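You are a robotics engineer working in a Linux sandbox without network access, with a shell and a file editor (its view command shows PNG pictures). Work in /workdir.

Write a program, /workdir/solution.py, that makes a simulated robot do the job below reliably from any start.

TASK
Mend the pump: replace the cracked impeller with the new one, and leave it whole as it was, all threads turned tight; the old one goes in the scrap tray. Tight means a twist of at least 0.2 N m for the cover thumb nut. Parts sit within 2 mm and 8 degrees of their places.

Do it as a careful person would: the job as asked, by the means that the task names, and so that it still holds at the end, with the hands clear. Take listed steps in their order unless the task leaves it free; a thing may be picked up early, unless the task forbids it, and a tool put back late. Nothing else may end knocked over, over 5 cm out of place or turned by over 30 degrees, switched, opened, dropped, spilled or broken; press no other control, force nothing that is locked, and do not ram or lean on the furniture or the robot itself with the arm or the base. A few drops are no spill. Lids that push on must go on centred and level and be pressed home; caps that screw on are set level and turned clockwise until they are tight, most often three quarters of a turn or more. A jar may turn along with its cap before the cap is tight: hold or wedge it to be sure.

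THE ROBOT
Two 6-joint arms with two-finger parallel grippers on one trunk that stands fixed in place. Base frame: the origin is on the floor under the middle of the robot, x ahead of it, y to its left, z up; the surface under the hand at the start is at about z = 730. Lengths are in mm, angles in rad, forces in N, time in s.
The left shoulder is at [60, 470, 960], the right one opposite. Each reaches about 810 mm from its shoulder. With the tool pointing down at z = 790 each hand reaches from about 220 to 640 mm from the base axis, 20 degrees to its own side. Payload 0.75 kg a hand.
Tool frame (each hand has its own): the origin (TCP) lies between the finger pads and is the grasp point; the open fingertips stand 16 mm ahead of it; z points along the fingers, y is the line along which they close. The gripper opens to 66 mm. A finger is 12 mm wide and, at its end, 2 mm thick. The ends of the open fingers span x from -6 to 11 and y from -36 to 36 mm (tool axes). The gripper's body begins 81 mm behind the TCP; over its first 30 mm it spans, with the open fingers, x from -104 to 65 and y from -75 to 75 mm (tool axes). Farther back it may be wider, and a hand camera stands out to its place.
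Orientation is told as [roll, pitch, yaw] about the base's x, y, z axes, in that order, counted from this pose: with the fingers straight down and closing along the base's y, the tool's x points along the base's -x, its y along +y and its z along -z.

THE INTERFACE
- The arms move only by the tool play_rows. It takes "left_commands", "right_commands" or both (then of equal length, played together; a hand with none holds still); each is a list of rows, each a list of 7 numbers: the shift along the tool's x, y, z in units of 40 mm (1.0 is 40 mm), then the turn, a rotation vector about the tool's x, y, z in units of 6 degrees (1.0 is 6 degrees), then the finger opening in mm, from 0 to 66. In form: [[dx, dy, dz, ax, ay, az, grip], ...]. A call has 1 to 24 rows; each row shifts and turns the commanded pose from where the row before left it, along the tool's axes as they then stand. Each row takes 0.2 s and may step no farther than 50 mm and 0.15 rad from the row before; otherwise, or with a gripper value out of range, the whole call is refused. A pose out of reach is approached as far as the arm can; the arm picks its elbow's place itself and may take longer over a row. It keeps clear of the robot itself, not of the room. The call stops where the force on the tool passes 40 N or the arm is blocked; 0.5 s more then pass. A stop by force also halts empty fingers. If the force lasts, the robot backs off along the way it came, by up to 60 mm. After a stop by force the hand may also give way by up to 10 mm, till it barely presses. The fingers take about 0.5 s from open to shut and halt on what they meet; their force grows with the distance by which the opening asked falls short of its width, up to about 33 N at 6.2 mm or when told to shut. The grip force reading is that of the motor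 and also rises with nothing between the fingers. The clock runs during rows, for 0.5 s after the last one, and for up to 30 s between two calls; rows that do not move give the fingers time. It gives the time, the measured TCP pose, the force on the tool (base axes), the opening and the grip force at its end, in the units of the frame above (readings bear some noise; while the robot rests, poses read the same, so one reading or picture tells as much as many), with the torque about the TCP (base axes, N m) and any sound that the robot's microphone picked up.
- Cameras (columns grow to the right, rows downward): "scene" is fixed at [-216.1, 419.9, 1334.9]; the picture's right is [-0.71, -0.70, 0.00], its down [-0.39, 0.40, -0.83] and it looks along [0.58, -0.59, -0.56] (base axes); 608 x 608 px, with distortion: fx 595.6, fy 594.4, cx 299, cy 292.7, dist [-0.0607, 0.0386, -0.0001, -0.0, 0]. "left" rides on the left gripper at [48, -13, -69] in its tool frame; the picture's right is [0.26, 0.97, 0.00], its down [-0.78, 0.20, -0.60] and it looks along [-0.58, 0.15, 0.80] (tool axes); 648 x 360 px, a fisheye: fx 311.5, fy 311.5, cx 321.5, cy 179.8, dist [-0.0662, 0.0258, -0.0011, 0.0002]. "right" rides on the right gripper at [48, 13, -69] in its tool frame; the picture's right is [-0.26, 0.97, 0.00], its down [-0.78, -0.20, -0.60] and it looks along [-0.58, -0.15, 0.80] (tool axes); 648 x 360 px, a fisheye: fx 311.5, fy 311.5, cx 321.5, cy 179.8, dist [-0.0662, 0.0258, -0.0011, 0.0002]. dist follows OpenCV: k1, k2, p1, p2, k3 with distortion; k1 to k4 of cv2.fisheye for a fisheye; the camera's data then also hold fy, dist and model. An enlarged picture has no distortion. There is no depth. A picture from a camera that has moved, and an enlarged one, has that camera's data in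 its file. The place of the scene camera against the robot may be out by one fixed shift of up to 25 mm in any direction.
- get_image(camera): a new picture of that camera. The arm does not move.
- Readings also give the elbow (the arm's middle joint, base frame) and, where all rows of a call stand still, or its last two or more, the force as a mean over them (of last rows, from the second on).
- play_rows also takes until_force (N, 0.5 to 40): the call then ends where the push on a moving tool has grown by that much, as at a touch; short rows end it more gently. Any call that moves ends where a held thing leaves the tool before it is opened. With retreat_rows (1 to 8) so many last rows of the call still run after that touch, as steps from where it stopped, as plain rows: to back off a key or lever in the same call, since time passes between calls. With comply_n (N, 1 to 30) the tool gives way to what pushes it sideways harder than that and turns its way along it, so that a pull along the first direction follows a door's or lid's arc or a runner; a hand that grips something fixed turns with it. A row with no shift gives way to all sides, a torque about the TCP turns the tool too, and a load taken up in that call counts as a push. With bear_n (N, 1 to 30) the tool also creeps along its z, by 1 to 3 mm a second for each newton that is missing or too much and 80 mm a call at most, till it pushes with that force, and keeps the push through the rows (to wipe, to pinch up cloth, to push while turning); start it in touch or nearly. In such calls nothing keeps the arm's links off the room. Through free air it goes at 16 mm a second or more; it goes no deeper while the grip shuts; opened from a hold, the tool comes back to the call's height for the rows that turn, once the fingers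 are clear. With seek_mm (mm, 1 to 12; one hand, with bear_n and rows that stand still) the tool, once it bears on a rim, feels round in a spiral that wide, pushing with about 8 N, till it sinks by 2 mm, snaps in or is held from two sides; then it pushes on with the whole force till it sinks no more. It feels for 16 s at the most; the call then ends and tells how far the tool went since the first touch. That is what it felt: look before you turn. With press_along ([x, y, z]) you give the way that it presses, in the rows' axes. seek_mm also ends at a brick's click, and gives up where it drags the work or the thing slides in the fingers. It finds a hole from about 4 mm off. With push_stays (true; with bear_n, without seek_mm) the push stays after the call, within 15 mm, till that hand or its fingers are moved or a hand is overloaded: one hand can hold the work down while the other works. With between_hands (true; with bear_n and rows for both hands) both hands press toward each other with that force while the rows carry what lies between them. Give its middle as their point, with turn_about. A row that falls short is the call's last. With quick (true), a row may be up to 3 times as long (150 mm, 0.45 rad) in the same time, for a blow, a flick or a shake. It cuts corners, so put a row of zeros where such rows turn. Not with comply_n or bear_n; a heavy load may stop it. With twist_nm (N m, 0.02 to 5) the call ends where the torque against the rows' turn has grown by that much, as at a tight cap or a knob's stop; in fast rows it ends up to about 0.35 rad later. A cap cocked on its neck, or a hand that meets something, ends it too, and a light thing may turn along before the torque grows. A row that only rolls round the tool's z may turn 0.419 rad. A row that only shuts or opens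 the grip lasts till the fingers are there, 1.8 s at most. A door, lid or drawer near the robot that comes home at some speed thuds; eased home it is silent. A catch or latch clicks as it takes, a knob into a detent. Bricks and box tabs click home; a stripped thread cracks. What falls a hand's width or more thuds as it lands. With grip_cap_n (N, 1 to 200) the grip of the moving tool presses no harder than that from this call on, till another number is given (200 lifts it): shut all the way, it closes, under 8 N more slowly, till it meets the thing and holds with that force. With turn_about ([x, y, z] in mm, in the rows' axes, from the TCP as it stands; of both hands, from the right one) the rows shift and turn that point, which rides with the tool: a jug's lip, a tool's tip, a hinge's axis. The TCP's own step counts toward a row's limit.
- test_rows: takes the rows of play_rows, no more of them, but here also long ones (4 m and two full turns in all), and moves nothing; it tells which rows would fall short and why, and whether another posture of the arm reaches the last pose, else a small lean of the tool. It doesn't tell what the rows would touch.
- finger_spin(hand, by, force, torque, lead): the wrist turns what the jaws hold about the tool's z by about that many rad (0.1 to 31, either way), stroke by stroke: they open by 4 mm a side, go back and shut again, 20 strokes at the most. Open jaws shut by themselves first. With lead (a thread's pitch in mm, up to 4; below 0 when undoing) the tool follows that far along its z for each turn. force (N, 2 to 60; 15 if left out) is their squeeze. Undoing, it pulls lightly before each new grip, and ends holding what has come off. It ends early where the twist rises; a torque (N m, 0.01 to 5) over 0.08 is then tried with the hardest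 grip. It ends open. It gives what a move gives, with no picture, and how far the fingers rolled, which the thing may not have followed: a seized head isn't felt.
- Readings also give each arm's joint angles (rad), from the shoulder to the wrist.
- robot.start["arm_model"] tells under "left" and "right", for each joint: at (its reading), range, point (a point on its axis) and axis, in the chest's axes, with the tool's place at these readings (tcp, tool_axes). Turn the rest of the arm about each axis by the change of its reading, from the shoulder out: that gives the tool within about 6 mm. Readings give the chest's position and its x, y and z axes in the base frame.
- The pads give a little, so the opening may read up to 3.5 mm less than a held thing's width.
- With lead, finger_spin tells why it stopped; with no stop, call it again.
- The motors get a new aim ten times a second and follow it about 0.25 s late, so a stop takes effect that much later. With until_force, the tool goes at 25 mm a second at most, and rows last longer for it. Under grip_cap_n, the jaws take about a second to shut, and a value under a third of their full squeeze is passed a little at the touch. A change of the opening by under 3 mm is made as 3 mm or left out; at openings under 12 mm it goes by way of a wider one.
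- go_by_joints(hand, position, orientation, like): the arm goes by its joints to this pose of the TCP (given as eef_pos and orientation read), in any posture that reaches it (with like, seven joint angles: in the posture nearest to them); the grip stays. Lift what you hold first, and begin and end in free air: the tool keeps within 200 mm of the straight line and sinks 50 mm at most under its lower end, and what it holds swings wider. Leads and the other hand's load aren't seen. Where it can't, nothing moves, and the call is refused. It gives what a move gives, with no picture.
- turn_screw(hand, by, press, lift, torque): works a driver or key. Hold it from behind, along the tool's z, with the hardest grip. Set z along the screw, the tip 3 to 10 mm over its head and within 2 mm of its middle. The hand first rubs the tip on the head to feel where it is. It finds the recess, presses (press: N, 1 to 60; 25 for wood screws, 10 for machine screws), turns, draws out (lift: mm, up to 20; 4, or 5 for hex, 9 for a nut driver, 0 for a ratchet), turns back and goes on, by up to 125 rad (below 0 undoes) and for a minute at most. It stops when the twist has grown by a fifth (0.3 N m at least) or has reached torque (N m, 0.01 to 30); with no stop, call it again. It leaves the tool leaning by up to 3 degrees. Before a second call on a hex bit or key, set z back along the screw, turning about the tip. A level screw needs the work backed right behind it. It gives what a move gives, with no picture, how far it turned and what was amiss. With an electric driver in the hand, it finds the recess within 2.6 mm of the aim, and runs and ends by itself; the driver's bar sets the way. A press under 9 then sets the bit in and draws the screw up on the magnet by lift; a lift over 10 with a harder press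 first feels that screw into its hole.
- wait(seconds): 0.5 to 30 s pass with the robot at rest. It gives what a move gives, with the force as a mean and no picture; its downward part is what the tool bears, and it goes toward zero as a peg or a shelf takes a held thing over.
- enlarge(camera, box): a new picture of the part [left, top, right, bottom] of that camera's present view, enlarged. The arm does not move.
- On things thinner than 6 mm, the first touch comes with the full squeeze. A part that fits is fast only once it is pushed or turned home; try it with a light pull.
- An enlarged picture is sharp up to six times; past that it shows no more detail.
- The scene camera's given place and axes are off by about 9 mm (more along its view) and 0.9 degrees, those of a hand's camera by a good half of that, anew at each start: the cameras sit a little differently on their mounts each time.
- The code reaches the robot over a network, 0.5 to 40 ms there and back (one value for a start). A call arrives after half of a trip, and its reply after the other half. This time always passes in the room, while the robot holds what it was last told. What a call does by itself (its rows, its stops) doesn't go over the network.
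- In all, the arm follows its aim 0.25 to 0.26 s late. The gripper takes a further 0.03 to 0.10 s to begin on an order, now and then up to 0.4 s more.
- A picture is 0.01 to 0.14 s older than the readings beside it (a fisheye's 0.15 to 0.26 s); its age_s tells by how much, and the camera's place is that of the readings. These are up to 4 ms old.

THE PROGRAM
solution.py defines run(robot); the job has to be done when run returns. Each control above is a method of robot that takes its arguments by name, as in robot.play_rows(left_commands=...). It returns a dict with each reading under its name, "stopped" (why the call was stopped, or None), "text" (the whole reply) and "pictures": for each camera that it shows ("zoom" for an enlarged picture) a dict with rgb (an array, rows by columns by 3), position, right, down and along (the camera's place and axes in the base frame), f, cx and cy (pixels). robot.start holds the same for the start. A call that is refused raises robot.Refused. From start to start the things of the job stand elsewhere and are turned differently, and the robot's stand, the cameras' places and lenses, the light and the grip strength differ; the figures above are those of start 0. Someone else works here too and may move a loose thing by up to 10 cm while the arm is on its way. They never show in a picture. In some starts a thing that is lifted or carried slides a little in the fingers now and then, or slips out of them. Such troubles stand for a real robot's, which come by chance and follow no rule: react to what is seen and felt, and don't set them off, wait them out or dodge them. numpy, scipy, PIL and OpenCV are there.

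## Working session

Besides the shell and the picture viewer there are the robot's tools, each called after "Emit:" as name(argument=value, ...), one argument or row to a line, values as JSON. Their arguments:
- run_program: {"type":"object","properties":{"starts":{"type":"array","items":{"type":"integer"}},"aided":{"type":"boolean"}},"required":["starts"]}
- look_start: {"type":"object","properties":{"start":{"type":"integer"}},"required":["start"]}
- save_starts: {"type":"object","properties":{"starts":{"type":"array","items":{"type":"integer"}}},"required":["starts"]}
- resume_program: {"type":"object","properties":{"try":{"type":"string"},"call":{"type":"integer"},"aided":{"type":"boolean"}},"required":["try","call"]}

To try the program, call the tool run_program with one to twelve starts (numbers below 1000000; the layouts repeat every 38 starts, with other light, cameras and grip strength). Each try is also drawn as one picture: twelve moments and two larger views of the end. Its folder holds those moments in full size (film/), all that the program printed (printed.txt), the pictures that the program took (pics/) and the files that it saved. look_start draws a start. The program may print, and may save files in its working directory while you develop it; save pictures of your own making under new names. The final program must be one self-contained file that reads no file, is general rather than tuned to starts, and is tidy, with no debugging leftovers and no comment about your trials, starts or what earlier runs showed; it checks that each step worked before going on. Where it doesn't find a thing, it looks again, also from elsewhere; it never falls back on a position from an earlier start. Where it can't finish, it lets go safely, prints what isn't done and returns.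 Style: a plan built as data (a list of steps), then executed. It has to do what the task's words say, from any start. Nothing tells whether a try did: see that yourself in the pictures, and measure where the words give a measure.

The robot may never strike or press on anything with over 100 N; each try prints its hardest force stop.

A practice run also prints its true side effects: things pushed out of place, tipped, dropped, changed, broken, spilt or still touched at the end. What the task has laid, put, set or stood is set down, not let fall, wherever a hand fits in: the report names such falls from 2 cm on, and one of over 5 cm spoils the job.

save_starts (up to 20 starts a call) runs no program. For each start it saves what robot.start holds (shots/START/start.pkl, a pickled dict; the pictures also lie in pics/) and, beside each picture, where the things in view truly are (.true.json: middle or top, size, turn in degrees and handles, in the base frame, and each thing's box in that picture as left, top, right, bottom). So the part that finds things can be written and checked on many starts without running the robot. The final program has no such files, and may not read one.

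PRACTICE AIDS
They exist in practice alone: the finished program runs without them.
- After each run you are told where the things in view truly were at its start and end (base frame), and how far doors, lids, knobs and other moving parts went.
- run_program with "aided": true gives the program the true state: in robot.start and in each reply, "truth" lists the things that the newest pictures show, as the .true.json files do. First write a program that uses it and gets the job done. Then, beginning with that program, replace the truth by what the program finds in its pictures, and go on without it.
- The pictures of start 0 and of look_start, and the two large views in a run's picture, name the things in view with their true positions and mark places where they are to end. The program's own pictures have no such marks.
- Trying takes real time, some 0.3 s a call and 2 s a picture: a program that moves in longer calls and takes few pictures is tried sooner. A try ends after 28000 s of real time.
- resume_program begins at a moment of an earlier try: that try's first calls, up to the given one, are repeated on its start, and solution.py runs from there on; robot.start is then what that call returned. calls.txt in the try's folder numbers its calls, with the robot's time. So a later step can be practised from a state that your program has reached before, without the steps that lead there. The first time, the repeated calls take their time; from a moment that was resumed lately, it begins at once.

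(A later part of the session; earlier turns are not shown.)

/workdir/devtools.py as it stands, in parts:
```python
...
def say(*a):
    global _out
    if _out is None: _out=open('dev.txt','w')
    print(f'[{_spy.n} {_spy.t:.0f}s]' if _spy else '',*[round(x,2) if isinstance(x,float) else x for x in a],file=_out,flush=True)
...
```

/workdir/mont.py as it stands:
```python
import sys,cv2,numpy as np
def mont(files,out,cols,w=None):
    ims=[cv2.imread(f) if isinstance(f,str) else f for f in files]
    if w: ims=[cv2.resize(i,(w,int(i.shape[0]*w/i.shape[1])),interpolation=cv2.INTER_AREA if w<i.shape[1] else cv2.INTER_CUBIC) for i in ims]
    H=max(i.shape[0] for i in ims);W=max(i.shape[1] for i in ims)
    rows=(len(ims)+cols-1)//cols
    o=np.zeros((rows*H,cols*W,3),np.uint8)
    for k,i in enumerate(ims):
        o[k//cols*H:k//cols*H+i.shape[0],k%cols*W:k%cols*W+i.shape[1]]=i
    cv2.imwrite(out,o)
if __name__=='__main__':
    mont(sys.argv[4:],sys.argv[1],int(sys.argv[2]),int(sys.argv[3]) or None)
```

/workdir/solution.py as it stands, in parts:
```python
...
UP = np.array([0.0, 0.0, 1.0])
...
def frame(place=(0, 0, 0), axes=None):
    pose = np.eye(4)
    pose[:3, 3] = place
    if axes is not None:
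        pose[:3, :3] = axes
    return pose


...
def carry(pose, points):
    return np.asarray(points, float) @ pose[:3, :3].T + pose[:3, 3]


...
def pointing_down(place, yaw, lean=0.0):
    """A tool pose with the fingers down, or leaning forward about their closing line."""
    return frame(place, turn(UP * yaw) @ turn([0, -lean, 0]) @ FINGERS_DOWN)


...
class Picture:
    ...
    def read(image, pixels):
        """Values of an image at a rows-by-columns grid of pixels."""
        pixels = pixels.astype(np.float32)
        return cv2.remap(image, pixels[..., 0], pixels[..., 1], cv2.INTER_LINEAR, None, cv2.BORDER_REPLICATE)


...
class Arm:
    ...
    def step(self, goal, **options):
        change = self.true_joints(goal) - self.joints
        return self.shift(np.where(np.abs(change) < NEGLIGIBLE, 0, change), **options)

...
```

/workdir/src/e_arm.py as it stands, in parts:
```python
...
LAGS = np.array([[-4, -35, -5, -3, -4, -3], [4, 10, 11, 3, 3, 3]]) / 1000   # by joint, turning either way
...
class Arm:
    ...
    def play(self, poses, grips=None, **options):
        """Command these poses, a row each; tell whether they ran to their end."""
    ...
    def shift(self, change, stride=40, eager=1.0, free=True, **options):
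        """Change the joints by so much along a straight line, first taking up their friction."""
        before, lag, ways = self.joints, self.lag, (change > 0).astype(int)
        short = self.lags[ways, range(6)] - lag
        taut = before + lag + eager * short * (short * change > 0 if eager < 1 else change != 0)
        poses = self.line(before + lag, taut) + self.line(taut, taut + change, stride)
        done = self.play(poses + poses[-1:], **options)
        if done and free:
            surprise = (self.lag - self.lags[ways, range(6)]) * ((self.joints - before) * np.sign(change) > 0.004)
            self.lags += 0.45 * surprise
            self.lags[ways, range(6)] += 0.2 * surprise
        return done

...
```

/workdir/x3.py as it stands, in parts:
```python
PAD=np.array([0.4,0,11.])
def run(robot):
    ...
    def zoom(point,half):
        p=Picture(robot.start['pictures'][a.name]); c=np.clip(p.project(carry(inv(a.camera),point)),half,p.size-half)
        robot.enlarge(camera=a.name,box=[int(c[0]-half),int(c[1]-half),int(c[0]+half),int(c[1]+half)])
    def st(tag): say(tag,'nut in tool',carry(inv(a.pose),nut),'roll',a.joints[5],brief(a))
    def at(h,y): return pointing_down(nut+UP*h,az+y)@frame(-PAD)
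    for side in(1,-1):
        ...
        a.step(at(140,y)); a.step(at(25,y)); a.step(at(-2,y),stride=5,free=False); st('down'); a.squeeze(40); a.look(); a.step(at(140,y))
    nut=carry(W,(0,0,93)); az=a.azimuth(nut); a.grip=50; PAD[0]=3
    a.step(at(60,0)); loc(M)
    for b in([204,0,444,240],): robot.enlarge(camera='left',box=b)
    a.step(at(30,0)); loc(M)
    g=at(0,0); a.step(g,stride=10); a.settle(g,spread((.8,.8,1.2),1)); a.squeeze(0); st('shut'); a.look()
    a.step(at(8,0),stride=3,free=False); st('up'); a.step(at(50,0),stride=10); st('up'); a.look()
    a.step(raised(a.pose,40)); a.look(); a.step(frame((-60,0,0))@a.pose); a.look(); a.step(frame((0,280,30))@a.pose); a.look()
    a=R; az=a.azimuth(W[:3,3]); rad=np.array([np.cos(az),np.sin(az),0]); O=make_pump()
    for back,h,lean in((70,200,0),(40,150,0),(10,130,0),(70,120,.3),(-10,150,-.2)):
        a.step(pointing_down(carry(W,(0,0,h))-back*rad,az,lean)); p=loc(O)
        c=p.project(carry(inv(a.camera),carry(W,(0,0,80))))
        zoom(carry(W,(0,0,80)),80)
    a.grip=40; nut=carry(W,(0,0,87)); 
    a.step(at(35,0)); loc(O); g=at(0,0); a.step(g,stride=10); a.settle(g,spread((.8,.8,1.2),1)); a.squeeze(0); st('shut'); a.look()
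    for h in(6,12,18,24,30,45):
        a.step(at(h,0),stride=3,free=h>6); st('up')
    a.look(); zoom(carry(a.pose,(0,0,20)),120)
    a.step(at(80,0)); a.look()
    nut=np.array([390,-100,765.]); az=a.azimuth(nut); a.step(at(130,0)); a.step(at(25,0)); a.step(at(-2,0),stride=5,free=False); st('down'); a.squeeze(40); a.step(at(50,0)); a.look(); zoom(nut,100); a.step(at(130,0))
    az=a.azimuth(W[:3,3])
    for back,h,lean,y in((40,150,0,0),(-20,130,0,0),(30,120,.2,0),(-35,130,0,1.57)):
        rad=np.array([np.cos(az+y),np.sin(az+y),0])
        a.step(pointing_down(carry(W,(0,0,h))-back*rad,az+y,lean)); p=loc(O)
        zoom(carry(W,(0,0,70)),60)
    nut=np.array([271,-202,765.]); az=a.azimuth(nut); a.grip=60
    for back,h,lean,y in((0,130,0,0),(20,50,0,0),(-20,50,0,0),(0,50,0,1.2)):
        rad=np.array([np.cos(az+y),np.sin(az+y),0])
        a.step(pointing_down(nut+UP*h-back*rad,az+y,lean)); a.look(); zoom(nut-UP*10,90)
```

Emit:
resume_program(
  try="015_start0",
  call=139,
  aided=true,
)

```text
start 0: the program ran to its end; ended at 305 s after 61 calls; force stops 0; side effects: pump cover is still touched; picture: runs/016_start0/film.png
truly, at the start (base frame, mm): new impeller middle [271.0, -202.0, 752.0], turned 128.0 degrees; pump cover middle [350.0, 45.0, 821.0], turned -90.0 degrees; cover thumb nut middle [350.0, 99.0, 822.0], turned -90.0 degrees; cover thumb nut middle [350.0, -9.0, 822.0], turned -90.0 degrees; pump scrap top [340.0, 195.0, 734.0], turned -90.0 degrees; scrap tray middle [340.0, 195.0, 741.0], turned -90.0 degrees; leaflet middle [639.0, 18.0, 856.0], turned -82.0 degrees; black lead boot middle [425.0, -381.0, 754.0], turned 0.0 degrees; black coil lead middle [540.0, -381.0, 752.0]
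truly, at the end (base frame, mm): new impeller middle [271.0, -202.0, 752.0], turned 128.0 degrees; pump cover middle [287.0, 325.0, 938.0], turned -90.0 degrees; cover thumb nut middle [251.0, 138.0, 737.0], turned -153.0 degrees; cover thumb nut middle [254.0, 65.0, 737.0], turned -146.0 degrees; cracked impeller middle [350.0, 45.0, 804.0], turned -90.0 degrees; pump scrap top [340.0, 195.0, 734.0], turned -90.0 degrees; scrap tray middle [340.0, 195.0, 741.0], turned -90.0 degrees
```

```bash
cd /workdir; ls runs | tail -2; d=runs/$(ls runs | tail -1); cat $d/dev.txt | cut -c1-190 | tail -22; ls $d/pics | grep png | tr '\n' ' '
```

```text
015_start0
016_start0
[114 214s] shut nut in tool [ 4.27  0.34 11.34] roll -0.07 F=[2.0, -2.1, 2.3] M=[0.25, 0.17, -0.06] open=29.2 ff=32.3 lag=[ -0. -10.   3.   6.  -0.   1.]
[116 215s] up nut in tool [ 2.7   0.21 11.5 ] roll -0.07 F=[6.1, -8.0, -6.5] M=[-0.25, -0.15, -0.09] open=29.2 ff=33.2 lag=[ -2. -47.  18.   3.  -2.  -1.]
[117 217s] up nut in tool [ 1.39  1.62 52.69] roll -0.07 F=[-0.4, 0.9, -7.3] M=[-0.16, -0.04, 0.04] open=29.2 ff=33.0 lag=[ -0. -48.   3.   6.  -4.  -2.]
[126 225s] loc 0.94 400 [-5.44  6.8  -2.41] [ 0.23 -2.11 -0.63]
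[129 228s] loc 0.93 350 [0.38 0.29 1.54] [ 0.04  0.08 -0.08]
[132 229s] loc 0.8 273 [-0.37 -0.33  0.92] [-0.04 -0.05  0.01]
[135 231s] loc 0.91 360 [-1.46  0.55 -0.12] [-0.12  0.   -0.09]
[139 234s] loc 0.93 391 [-0.54 -0.15 -0.27] [-0.1   0.07 -0.05]
[142 239s] loc 0.96 279 [0.05 0.04 0.1 ] [0.03 0.03 0.  ]
[149 247s]    settled 6 [ 3.72 -2.03 -5.73] [-2.14 -0.56 -0.47]
[150 248s] shut nut in tool [29.41 -0.06 17.92] roll 0.01 F=[-2.9, -4.4, 0.8] M=[0.2, -0.02, -0.01] open=40.1 ff=0.1 lag=[    8.  -186.    32.     1. -2293.    -7.]
[152 249s] up nut in tool [29.09  0.9  15.77] roll 0.01 F=[-1.2, -1.6, 1.3] M=[0.07, -0.1, 0.04] open=0.0 ff=25.9 lag=[   14.  -188.     2.   -27. -2168.   -10.]
[153 252s] up nut in tool [47.22  4.05  0.54] roll 0.0 F=[4.4, 5.6, 1.4] M=[-0.17, 0.05, -0.03] open=0.0 ff=25.7 lag=[   19.  -250.    66.   -26. -2162.    -6.]
[154 256s] up nut in tool [64.4   6.52 -7.16] roll -0.0 F=[4.3, 7.4, 0.2] M=[-0.26, 0.09, 0.02] open=0.0 ff=26.0 lag=[   22.  -228.    -7.   -25. -2103.    -6.]
[155 259s] up nut in tool [74.15  7.99 -5.94] roll -0.01 F=[-4.3, -8.0, 1.6] M=[0.17, -0.13, -0.01] open=0.0 ff=25.4 lag=[   24.  -274.    23.   -29. -1961.     2.]
[156 264s] up nut in tool [78.98  8.53 -7.81] roll 0.01 F=[-3.7, -6.7, 1.0] M=[0.19, -0.17, 0.03] open=0.0 ff=25.8 lag=[   26.  -269.    -8.   -25. -1912.     3.]
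[157 267s] up nut in tool [115.93  15.91 -35.91] roll -0.02 F=[2.1, 4.4, 0.0] M=[-0.19, 0.2, 0.07] open=0.0 ff=25.4 lag=[   33.  -364.    54.   -26. -1714.     7.]
[166 281s] down nut in tool [-16.     1.38 260.17] roll -0.16 F=[9.0, 13.1, 4.1] M=[0.13, 0.0, 0.0] open=0.0 ff=25.9 lag=[ -195.  -170.   808.   118. -2790.   179.]
[173 287s] loc 0.92 215 [-1.36 -0.78 -0.64] [ 0.37 -0.5   0.15]
[176 288s] loc 0.87 210 [-0.86  0.68 -0.44] [-0.36 -0.43 -0.07]
[179 289s] loc 0.15 222 [ 0.17 -0.05  0.07] [ 0.03  0.13 -0.02]
[183 291s] loc 0.93 226 [1.45 0.49 0.35] [-0.08  0.7  -0.29]
169_right.png 170_zoom.png 173_right.png 182_right.png 191_right.png 192_zoom.png 194_right.png 203_right.png 204_zoom.png 207_right.png 208_zoom.png 210_right.png 211_zoom.png 213_right.png 214_zoom.png 217_right.png 218_zoom.png 221_right.png 222_zoom.png 225_right.png 226_zoom.png 230_right.png 231_zoom.png 234_right.png 235_zoom.png 
```

```bash
cd /workdir && python3 - <<'EOF'
s=open('x3.py').read()
s=s.replace("def at(h,y): return pointing_down(nut+UP*h,az+y)@frame(-PAD)","LEAN=[0]\n    def at(h,y): return pointing_down(nut+UP*h,az+y,LEAN[0])@frame(-PAD)")
s=s.replace("a.grip=40; nut=carry(W,(0,0,87)); ","a.grip=40; nut=carry(W,(0,0,88)); LEAN[0]=.2")
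s=s.replace("((40,150,0,0),(-20,130,0,0),(30,120,.2,0),(-35,130,0,1.57))","((40,150,0,0),(20,120,0,0),(30,120,.2,0),(25,125,0,1.57))")
s=s.replace("rad=np.array([np.cos(az+y),np.sin(az+y),0])\n        a.step(pointing_down(carry","rad=np.array([np.cos(az),np.sin(az),0])\n        a.step(pointing_down(carry")
s=s.replace("for back,h,lean,y in((0,130,0,0),(20,50,0,0),(-20,50,0,0),(0,50,0,1.2)):","for back,h,lean,y in((0,130,0,.8),(20,50,0,.8),(-20,50,0,.8),(0,50,0,2)):")
s=s.replace("zoom(carry(W,(0,0,70)),60)","zoom(carry(W,(0,0,70)),70)")
open('x3.py','w').write(s)
EOF
cat src/[a-e]_*.py devtools.py x3.py > solution.py; python3 -c "import solution"
```

```text
(no output)
```

Emit:
resume_program(
  try="015_start0",
  call=139,
  aided=true,
)

```text
start 0: the program ran to its end; ended at 407 s after 80 calls; force stops 0; side effects: pump cover is still touched; picture: runs/017_start0/film.png
truly, at the start (base frame, mm): new impeller middle [271.0, -202.0, 752.0], turned 128.0 degrees; pump cover middle [350.0, 45.0, 821.0], turned -90.0 degrees; cover thumb nut middle [350.0, 99.0, 822.0], turned -90.0 degrees; cover thumb nut middle [350.0, -9.0, 822.0], turned -90.0 degrees; pump scrap top [340.0, 195.0, 734.0], turned -90.0 degrees; scrap tray middle [340.0, 195.0, 741.0], turned -90.0 degrees; leaflet middle [639.0, 18.0, 856.0], turned -82.0 degrees; black lead boot middle [425.0, -381.0, 754.0], turned 0.0 degrees; black coil lead middle [540.0, -381.0, 752.0]
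truly, at the end (base frame, mm): new impeller middle [271.0, -202.0, 752.0], turned 128.0 degrees; pump cover middle [287.0, 325.0, 938.0], turned -90.0 degrees; cover thumb nut middle [251.0, 138.0, 737.0], turned -153.0 degrees; cover thumb nut middle [254.0, 65.0, 737.0], turned -146.0 degrees; cracked impeller middle [350.0, 45.0, 804.0], turned -90.0 degrees; pump scrap top [340.0, 195.0, 734.0], turned -90.0 degrees; scrap tray middle [340.0, 195.0, 741.0], turned -90.0 degrees
```

```bash
cd /workdir; d=runs/$(ls runs | tail -1); cat $d/dev.txt | cut -c1-190 | tail -16; ls $d/pics | grep png | tr '\n' ' '; python3 mont.py v/m.png 4 486 $(ls $d/pics/*zoom.png | tail -10)
```

```text
[135 231s] loc 0.91 360 [-1.46  0.55 -0.12] [-0.12  0.   -0.09]
[139 234s] loc 0.93 391 [-0.54 -0.15 -0.27] [-0.1   0.07 -0.05]
[142 240s] loc 0.96 278 [ 0.13 -0.03  0.1 ] [0.04 0.06 0.02]
[150 252s]    settled 6 [  31.88   54.01 -412.19] [148.84 -87.95   1.1 ]
[151 253s] shut nut in tool [ -76.93    4.48 -396.66] roll -0.01 F=[-0.4, -3.8, 4.9] M=[-1.48, 0.86, -0.02] open=40.1 ff=0.1 lag=[  -0.  104.  211.  -21. 1150.   17.]
[159 278s] up nut in tool [ 268.55    0.26 -160.6 ] roll -0.3 F=[-7.8, -3.2, 4.1] M=[0.04, -0.09, -0.06] open=0.0 ff=26.4 lag=[    3.   -82.   515.  2815. -1580. -2821.]
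[165 304s] up nut in tool [  78.14 -188.34  -15.48] roll 0.38 F=[-7.9, -15.1, -0.6] M=[0.17, -0.13, -0.11] open=0.0 ff=25.9 lag=[ -82. -111.  550. -413.  826. -359.]
[168 318s] up nut in tool [  55.53 -168.6    -2.56] roll 0.08 F=[-6.7, -11.6, -1.0] M=[0.17, -0.06, -0.12] open=0.0 ff=26.1 lag=[ -99.  -68.  421. -581.  907. -239.]
[171 326s] up nut in tool [  34.17 -132.86  -26.12] roll 0.23 F=[-3.9, -5.9, 2.0] M=[0.23, -0.03, -0.1] open=0.0 ff=25.7 lag=[-118. -138. 1114. -506.  574. -443.]
[173 335s] up nut in tool [-348.1   -99.2  -105.01] roll 0.26 F=[1.3, 1.3, 2.7] M=[-0.16, 0.05, 0.16] open=0.0 ff=25.6 lag=[ -312.   424.  -589. -1097.  1737.  -471.]
[177 353s] up nut in tool [-229.13  -92.37   33.15] roll 0.3 F=[-3.1, -3.6, -2.4] M=[-0.04, 0.1, 0.05] open=0.0 ff=26.1 lag=[ -93.  687. -672. -959. 1444. -514.]
[185 369s] down nut in tool [-78.18 -68.03  15.8 ] roll 0.17 F=[-5.4, -5.9, 2.5] M=[-0.17, 0.19, 0.03] open=0.0 ff=25.6 lag=[ -175.   311.  -145. -1237.   955.  -778.]
[192 378s] loc 0.0 0 [ 0.49 -0.02 -0.15] [ 0.08 -0.06  0.02]
[195 383s] loc 0.95 325 [-1.32 -0.54  0.1 ] [ 0.13 -0.4  -0.15]
[198 386s] loc 0.95 229 [ 0.67  0.9  -0.36] [-0.24  0.23 -0.04]
[202 391s] loc 0.93 134 [0.05 0.47 0.73] [-0.26 -0.17  0.04]
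170_right.png 171_zoom.png 173_right.png 184_right.png 216_right.png 217_zoom.png 219_right.png 227_right.png 228_zoom.png 231_right.png 232_zoom.png 234_right.png 235_zoom.png 237_right.png 238_zoom.png 242_right.png 243_zoom.png 246_right.png 247_zoom.png 250_right.png 251_zoom.png 253_right.png 254_zoom.png 258_right.png 259_zoom.png 
```

View /workdir/v/m.png

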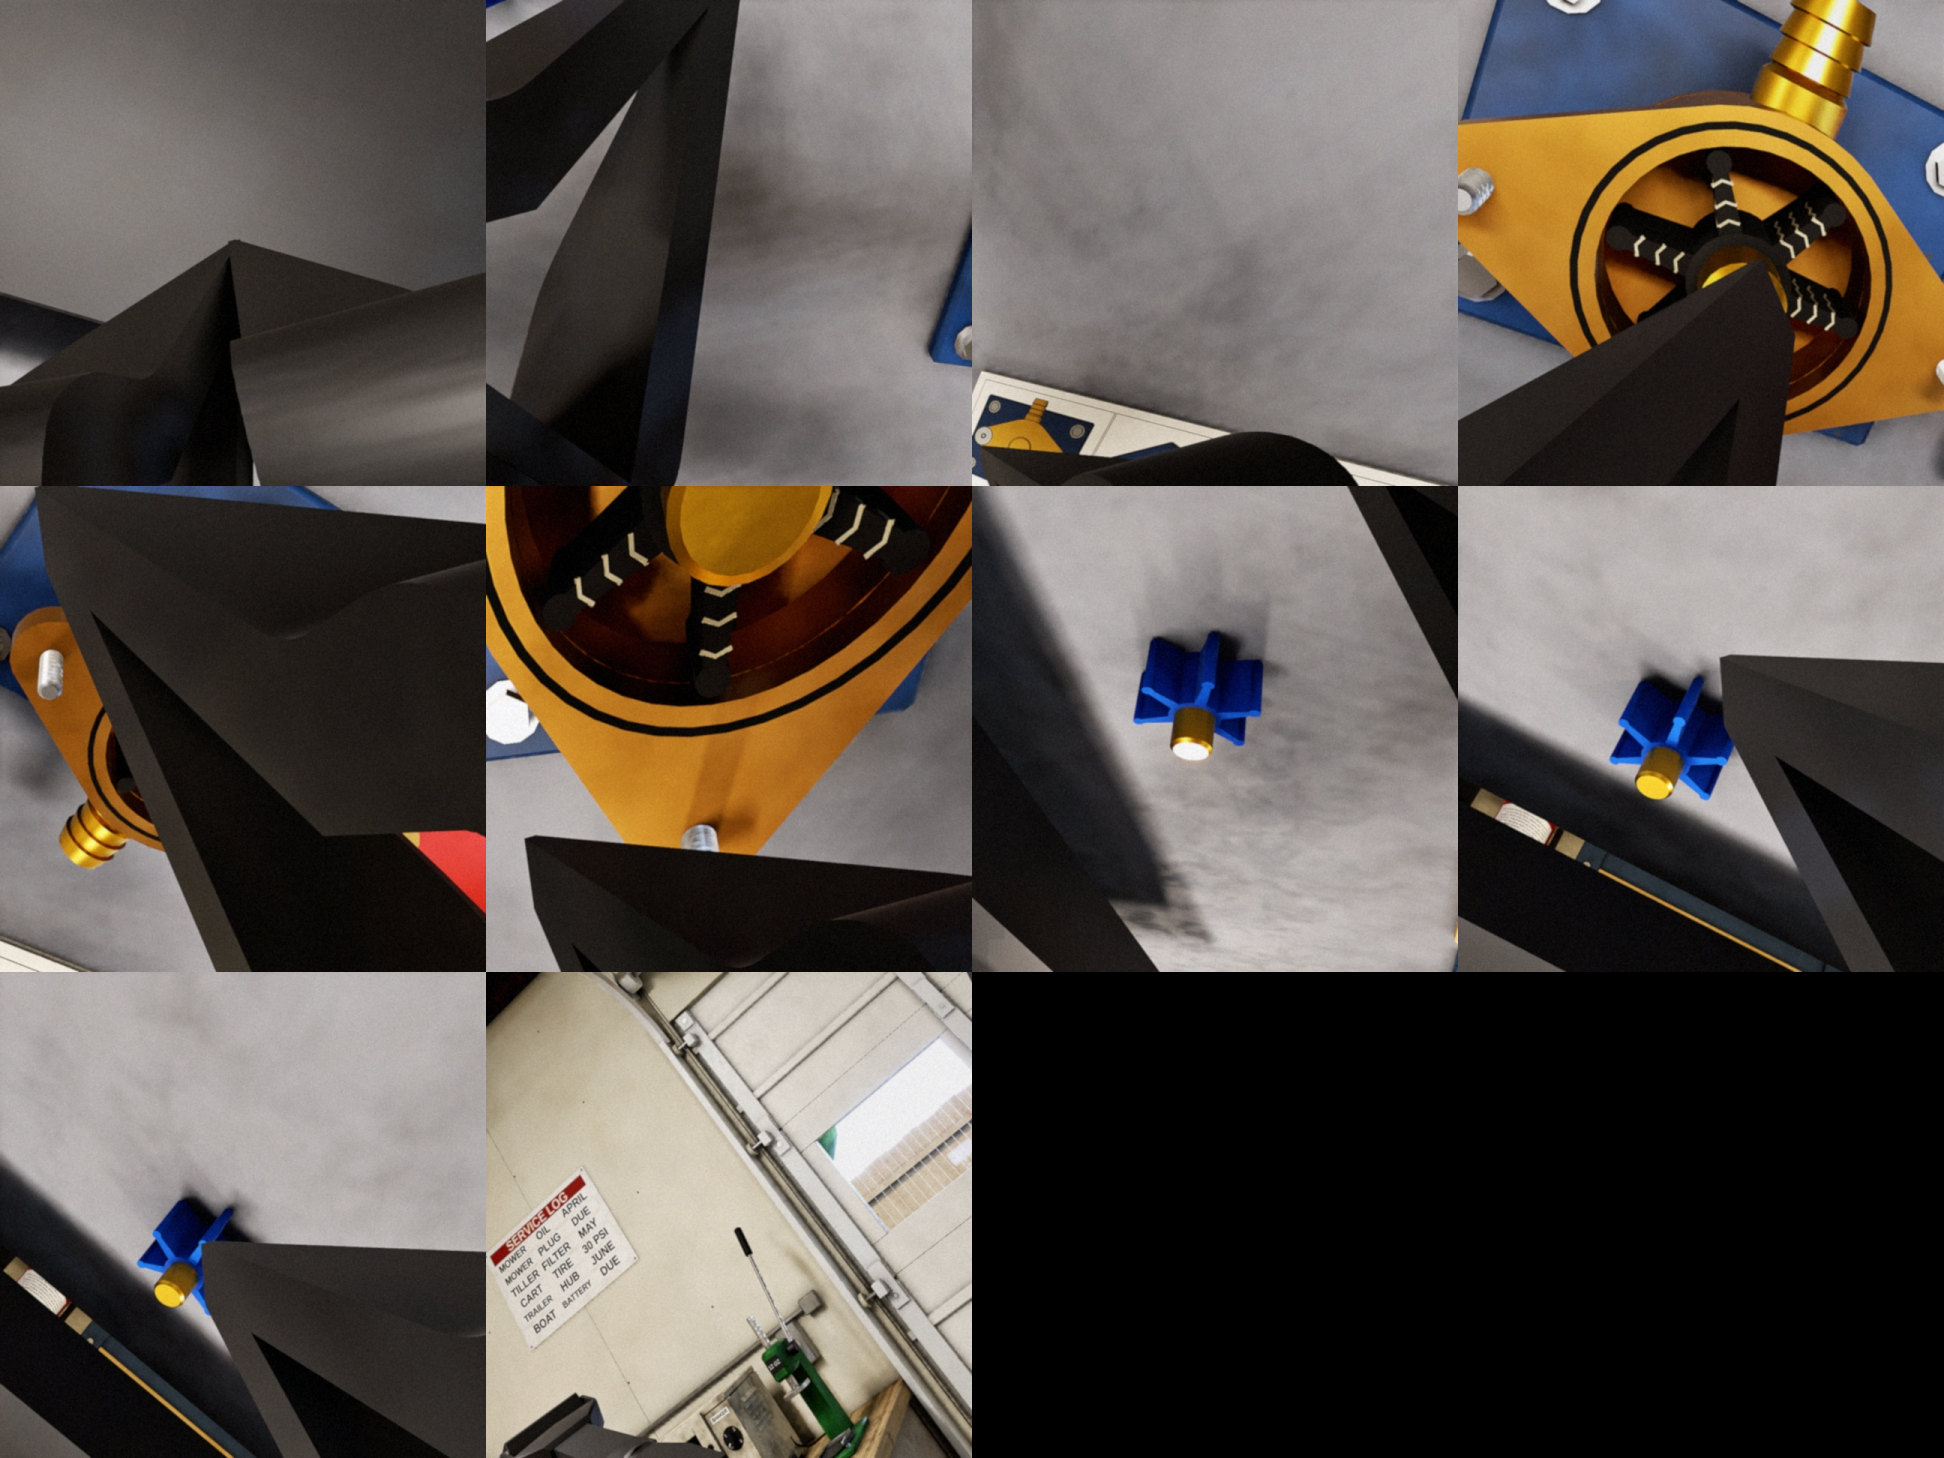

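```bash
cd /workdir && python3 - <<'EOF'
s=open('x3.py').read()
s=s.replace("    a.grip=40; nut=carry(W,(0,0,88))","    say(a.lags*1000); a.lags=LAGS.copy(); a.play([a.command@frame((20,0,0))]*1+[a.command@frame((40,0,0))])\n    a.grip=40; nut=carry(W,(0,0,88))")
open('x3.py','w').write(s)
s=open('src/e_arm.py').read()
s=s.replace("""            self.lags += 0.45 * surprise
            self.lags[ways, range(6)] += 0.2 * surprise
""","""            self.lags += 0.45 * np.clip(surprise, -0.02, 0.02)
            self.lags[ways, range(6)] += 0.2 * np.clip(surprise, -0.02, 0.02)
            self.lags = np.clip(self.lags, LAGS - 0.025, LAGS + 0.025)
""")
open('src/e_arm.py','w').write(s)
EOF
cat src/[a-e]_*.py devtools.py x3.py > solution.py; python3 -c "import solution"
```

```text
(no output)
```

Emit:
resume_program(
  try="015_start0",
  call=139,
  aided=true,
)

```text
start 0: the program ran to its end; ended at 332 s after 66 calls; force stops 0; side effects: pump cover is still touched; picture: runs/018_start0/film.png
truly, at the start (base frame, mm): new impeller middle [271.0, -202.0, 752.0], turned 128.0 degrees; pump cover middle [350.0, 45.0, 821.0], turned -90.0 degrees; cover thumb nut middle [350.0, 99.0, 822.0], turned -90.0 degrees; cover thumb nut middle [350.0, -9.0, 822.0], turned -90.0 degrees; pump scrap top [340.0, 195.0, 734.0], turned -90.0 degrees; scrap tray middle [340.0, 195.0, 741.0], turned -90.0 degrees; leaflet middle [639.0, 18.0, 856.0], turned -82.0 degrees; black lead boot middle [425.0, -381.0, 754.0], turned 0.0 degrees; black coil lead middle [540.0, -381.0, 752.0]
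truly, at the end (base frame, mm): new impeller middle [271.0, -202.0, 752.0], turned 128.0 degrees; pump cover middle [287.0, 325.0, 938.0], turned -90.0 degrees; cover thumb nut middle [251.0, 138.0, 737.0], turned -153.0 degrees; cover thumb nut middle [254.0, 65.0, 737.0], turned -146.0 degrees; cracked impeller middle [350.0, 45.0, 804.0], turned -90.0 degrees; pump scrap top [340.0, 195.0, 734.0], turned -90.0 degrees; scrap tray middle [340.0, 195.0, 741.0], turned -90.0 degrees; leaflet middle [639.0, 18.0, 856.0], turned -82.0 degrees; black lead boot middle [425.0, -381.0, 754.0], turned 0.0 degrees; black coil lead middle [540.0, -381.0, 752.0]; red lead boot middle [425.0, -443.0, 754.0], turned 0.0 degrees; red spark plug lead middle [558.0, -443.0, 750.0]; black lead boot middle [655.0, -381.0, 754.0], turned 180.0 degrees; red lead boot middle [425.0, -505.0, 754.0], turned 0.0 degrees
```

```bash
cd /workdir; d=runs/$(ls runs | tail -1); cat $d/dev.txt | cut -c1-190 | tail -18; ls $d/pics | grep png | tr '\n' ' '; python3 mont.py v/m.png 4 486 $(ls $d/pics/*zoom.png | tail -10)
```

```text
[135 231s] loc 0.91 360 [-1.46  0.55 -0.12] [-0.12  0.   -0.09]
[139 234s] loc 0.93 391 [-0.54 -0.15 -0.27] [-0.1   0.07 -0.05]
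[140 234s] [[ -1.56 -28.39 -11.08 -13.91 -10.66   9.36]
 [  1.28   9.51   4.86  -4.87 -12.91  18.32]]
[143 241s] loc 0.94 317 [ 0.58  0.23 -0.1 ] [ 0.01  0.07 -0.02]
[151 251s]    settled 6 [-114.24 -185.44 -191.14] [-64.64  42.97  -1.82]
[153 253s] shut nut in tool [ 215.13   31.91 -210.33] roll 0.39 F=[6.3, -7.7, 6.3] M=[0.14, -0.12, 0.1] open=40.1 ff=0.0 lag=[   7.  -14.   66. -163.  -27.  219.]
[159 276s] up nut in tool [11.71  9.23 52.76] roll 0.0 F=[-7.3, -11.5, -0.7] M=[0.22, -0.16, 0.01] open=0.0 ff=25.9 lag=[  0.  24.  -3.  56.  -0. -19.]
[160 279s] up nut in tool [ 4.66  8.77 34.89] roll -0.0 F=[-3.8, -5.9, 0.5] M=[-0.03, -0.05, 0.0] open=0.0 ff=25.5 lag=[  0.  26.  -5.  58.   1. -14.]
[161 281s] up nut in tool [ 7.33  9.29 35.39] roll -0.0 F=[-7.8, -12.4, -0.7] M=[0.11, -0.13, -0.03] open=0.0 ff=25.8 lag=[  2.  18.   5.  56.  -6. -14.]
[162 283s] up nut in tool [ 7.73 11.06 37.09] roll -0.0 F=[-7.1, -12.3, -0.4] M=[0.21, -0.16, 0.04] open=0.0 ff=26.2 lag=[  2.  21.   2.  63.  -4. -15.]
[163 284s] up nut in tool [ 8.13  9.8  39.42] roll -0.0 F=[-6.6, -10.4, -0.4] M=[0.17, -0.17, 0.03] open=0.0 ff=26.2 lag=[  1.  17.   6.  58.  -7. -16.]
[164 286s] up nut in tool [17.99  6.7  69.51] roll -0.0 F=[-1.2, -2.2, -3.9] M=[0.18, -0.15, -0.03] open=0.0 ff=25.9 lag=[ -1. -15.  -3.  56.  -2. -15.]
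[171 293s] down nut in tool [0.38 4.5  8.47] roll 0.01 F=[-2.1, -1.3, 3.3] M=[-0.2, 0.18, 0.01] open=0.0 ff=25.4 lag=[ 14.  33.   9.  67. -12. -37.]
[178 299s] loc 0.94 295 [ 0.07 -0.16  0.07] [ 0.24 -0.13  0.11]
[181 301s] loc 0.9 209 [ 0.81 -0.03 -0.01] [ 0.02  0.01 -0.07]
[184 302s] loc 0.87 272 [-1.11  0.15 -0.32] [-0.06 -0.03 -0.04]
[188 308s] loc 0.87 220 [-0.07  0.03  0.8 ] [-0.56 -0.17 -0.04]
170_right.png 171_zoom.png 174_right.png 186_right.png 199_right.png 200_zoom.png 202_right.png 209_right.png 210_zoom.png 213_right.png 214_zoom.png 216_right.png 217_zoom.png 219_right.png 220_zoom.png 223_right.png 224_zoom.png 228_right.png 229_zoom.png 232_right.png 233_zoom.png 236_right.png 237_zoom.png 241_right.png 242_zoom.png 
```

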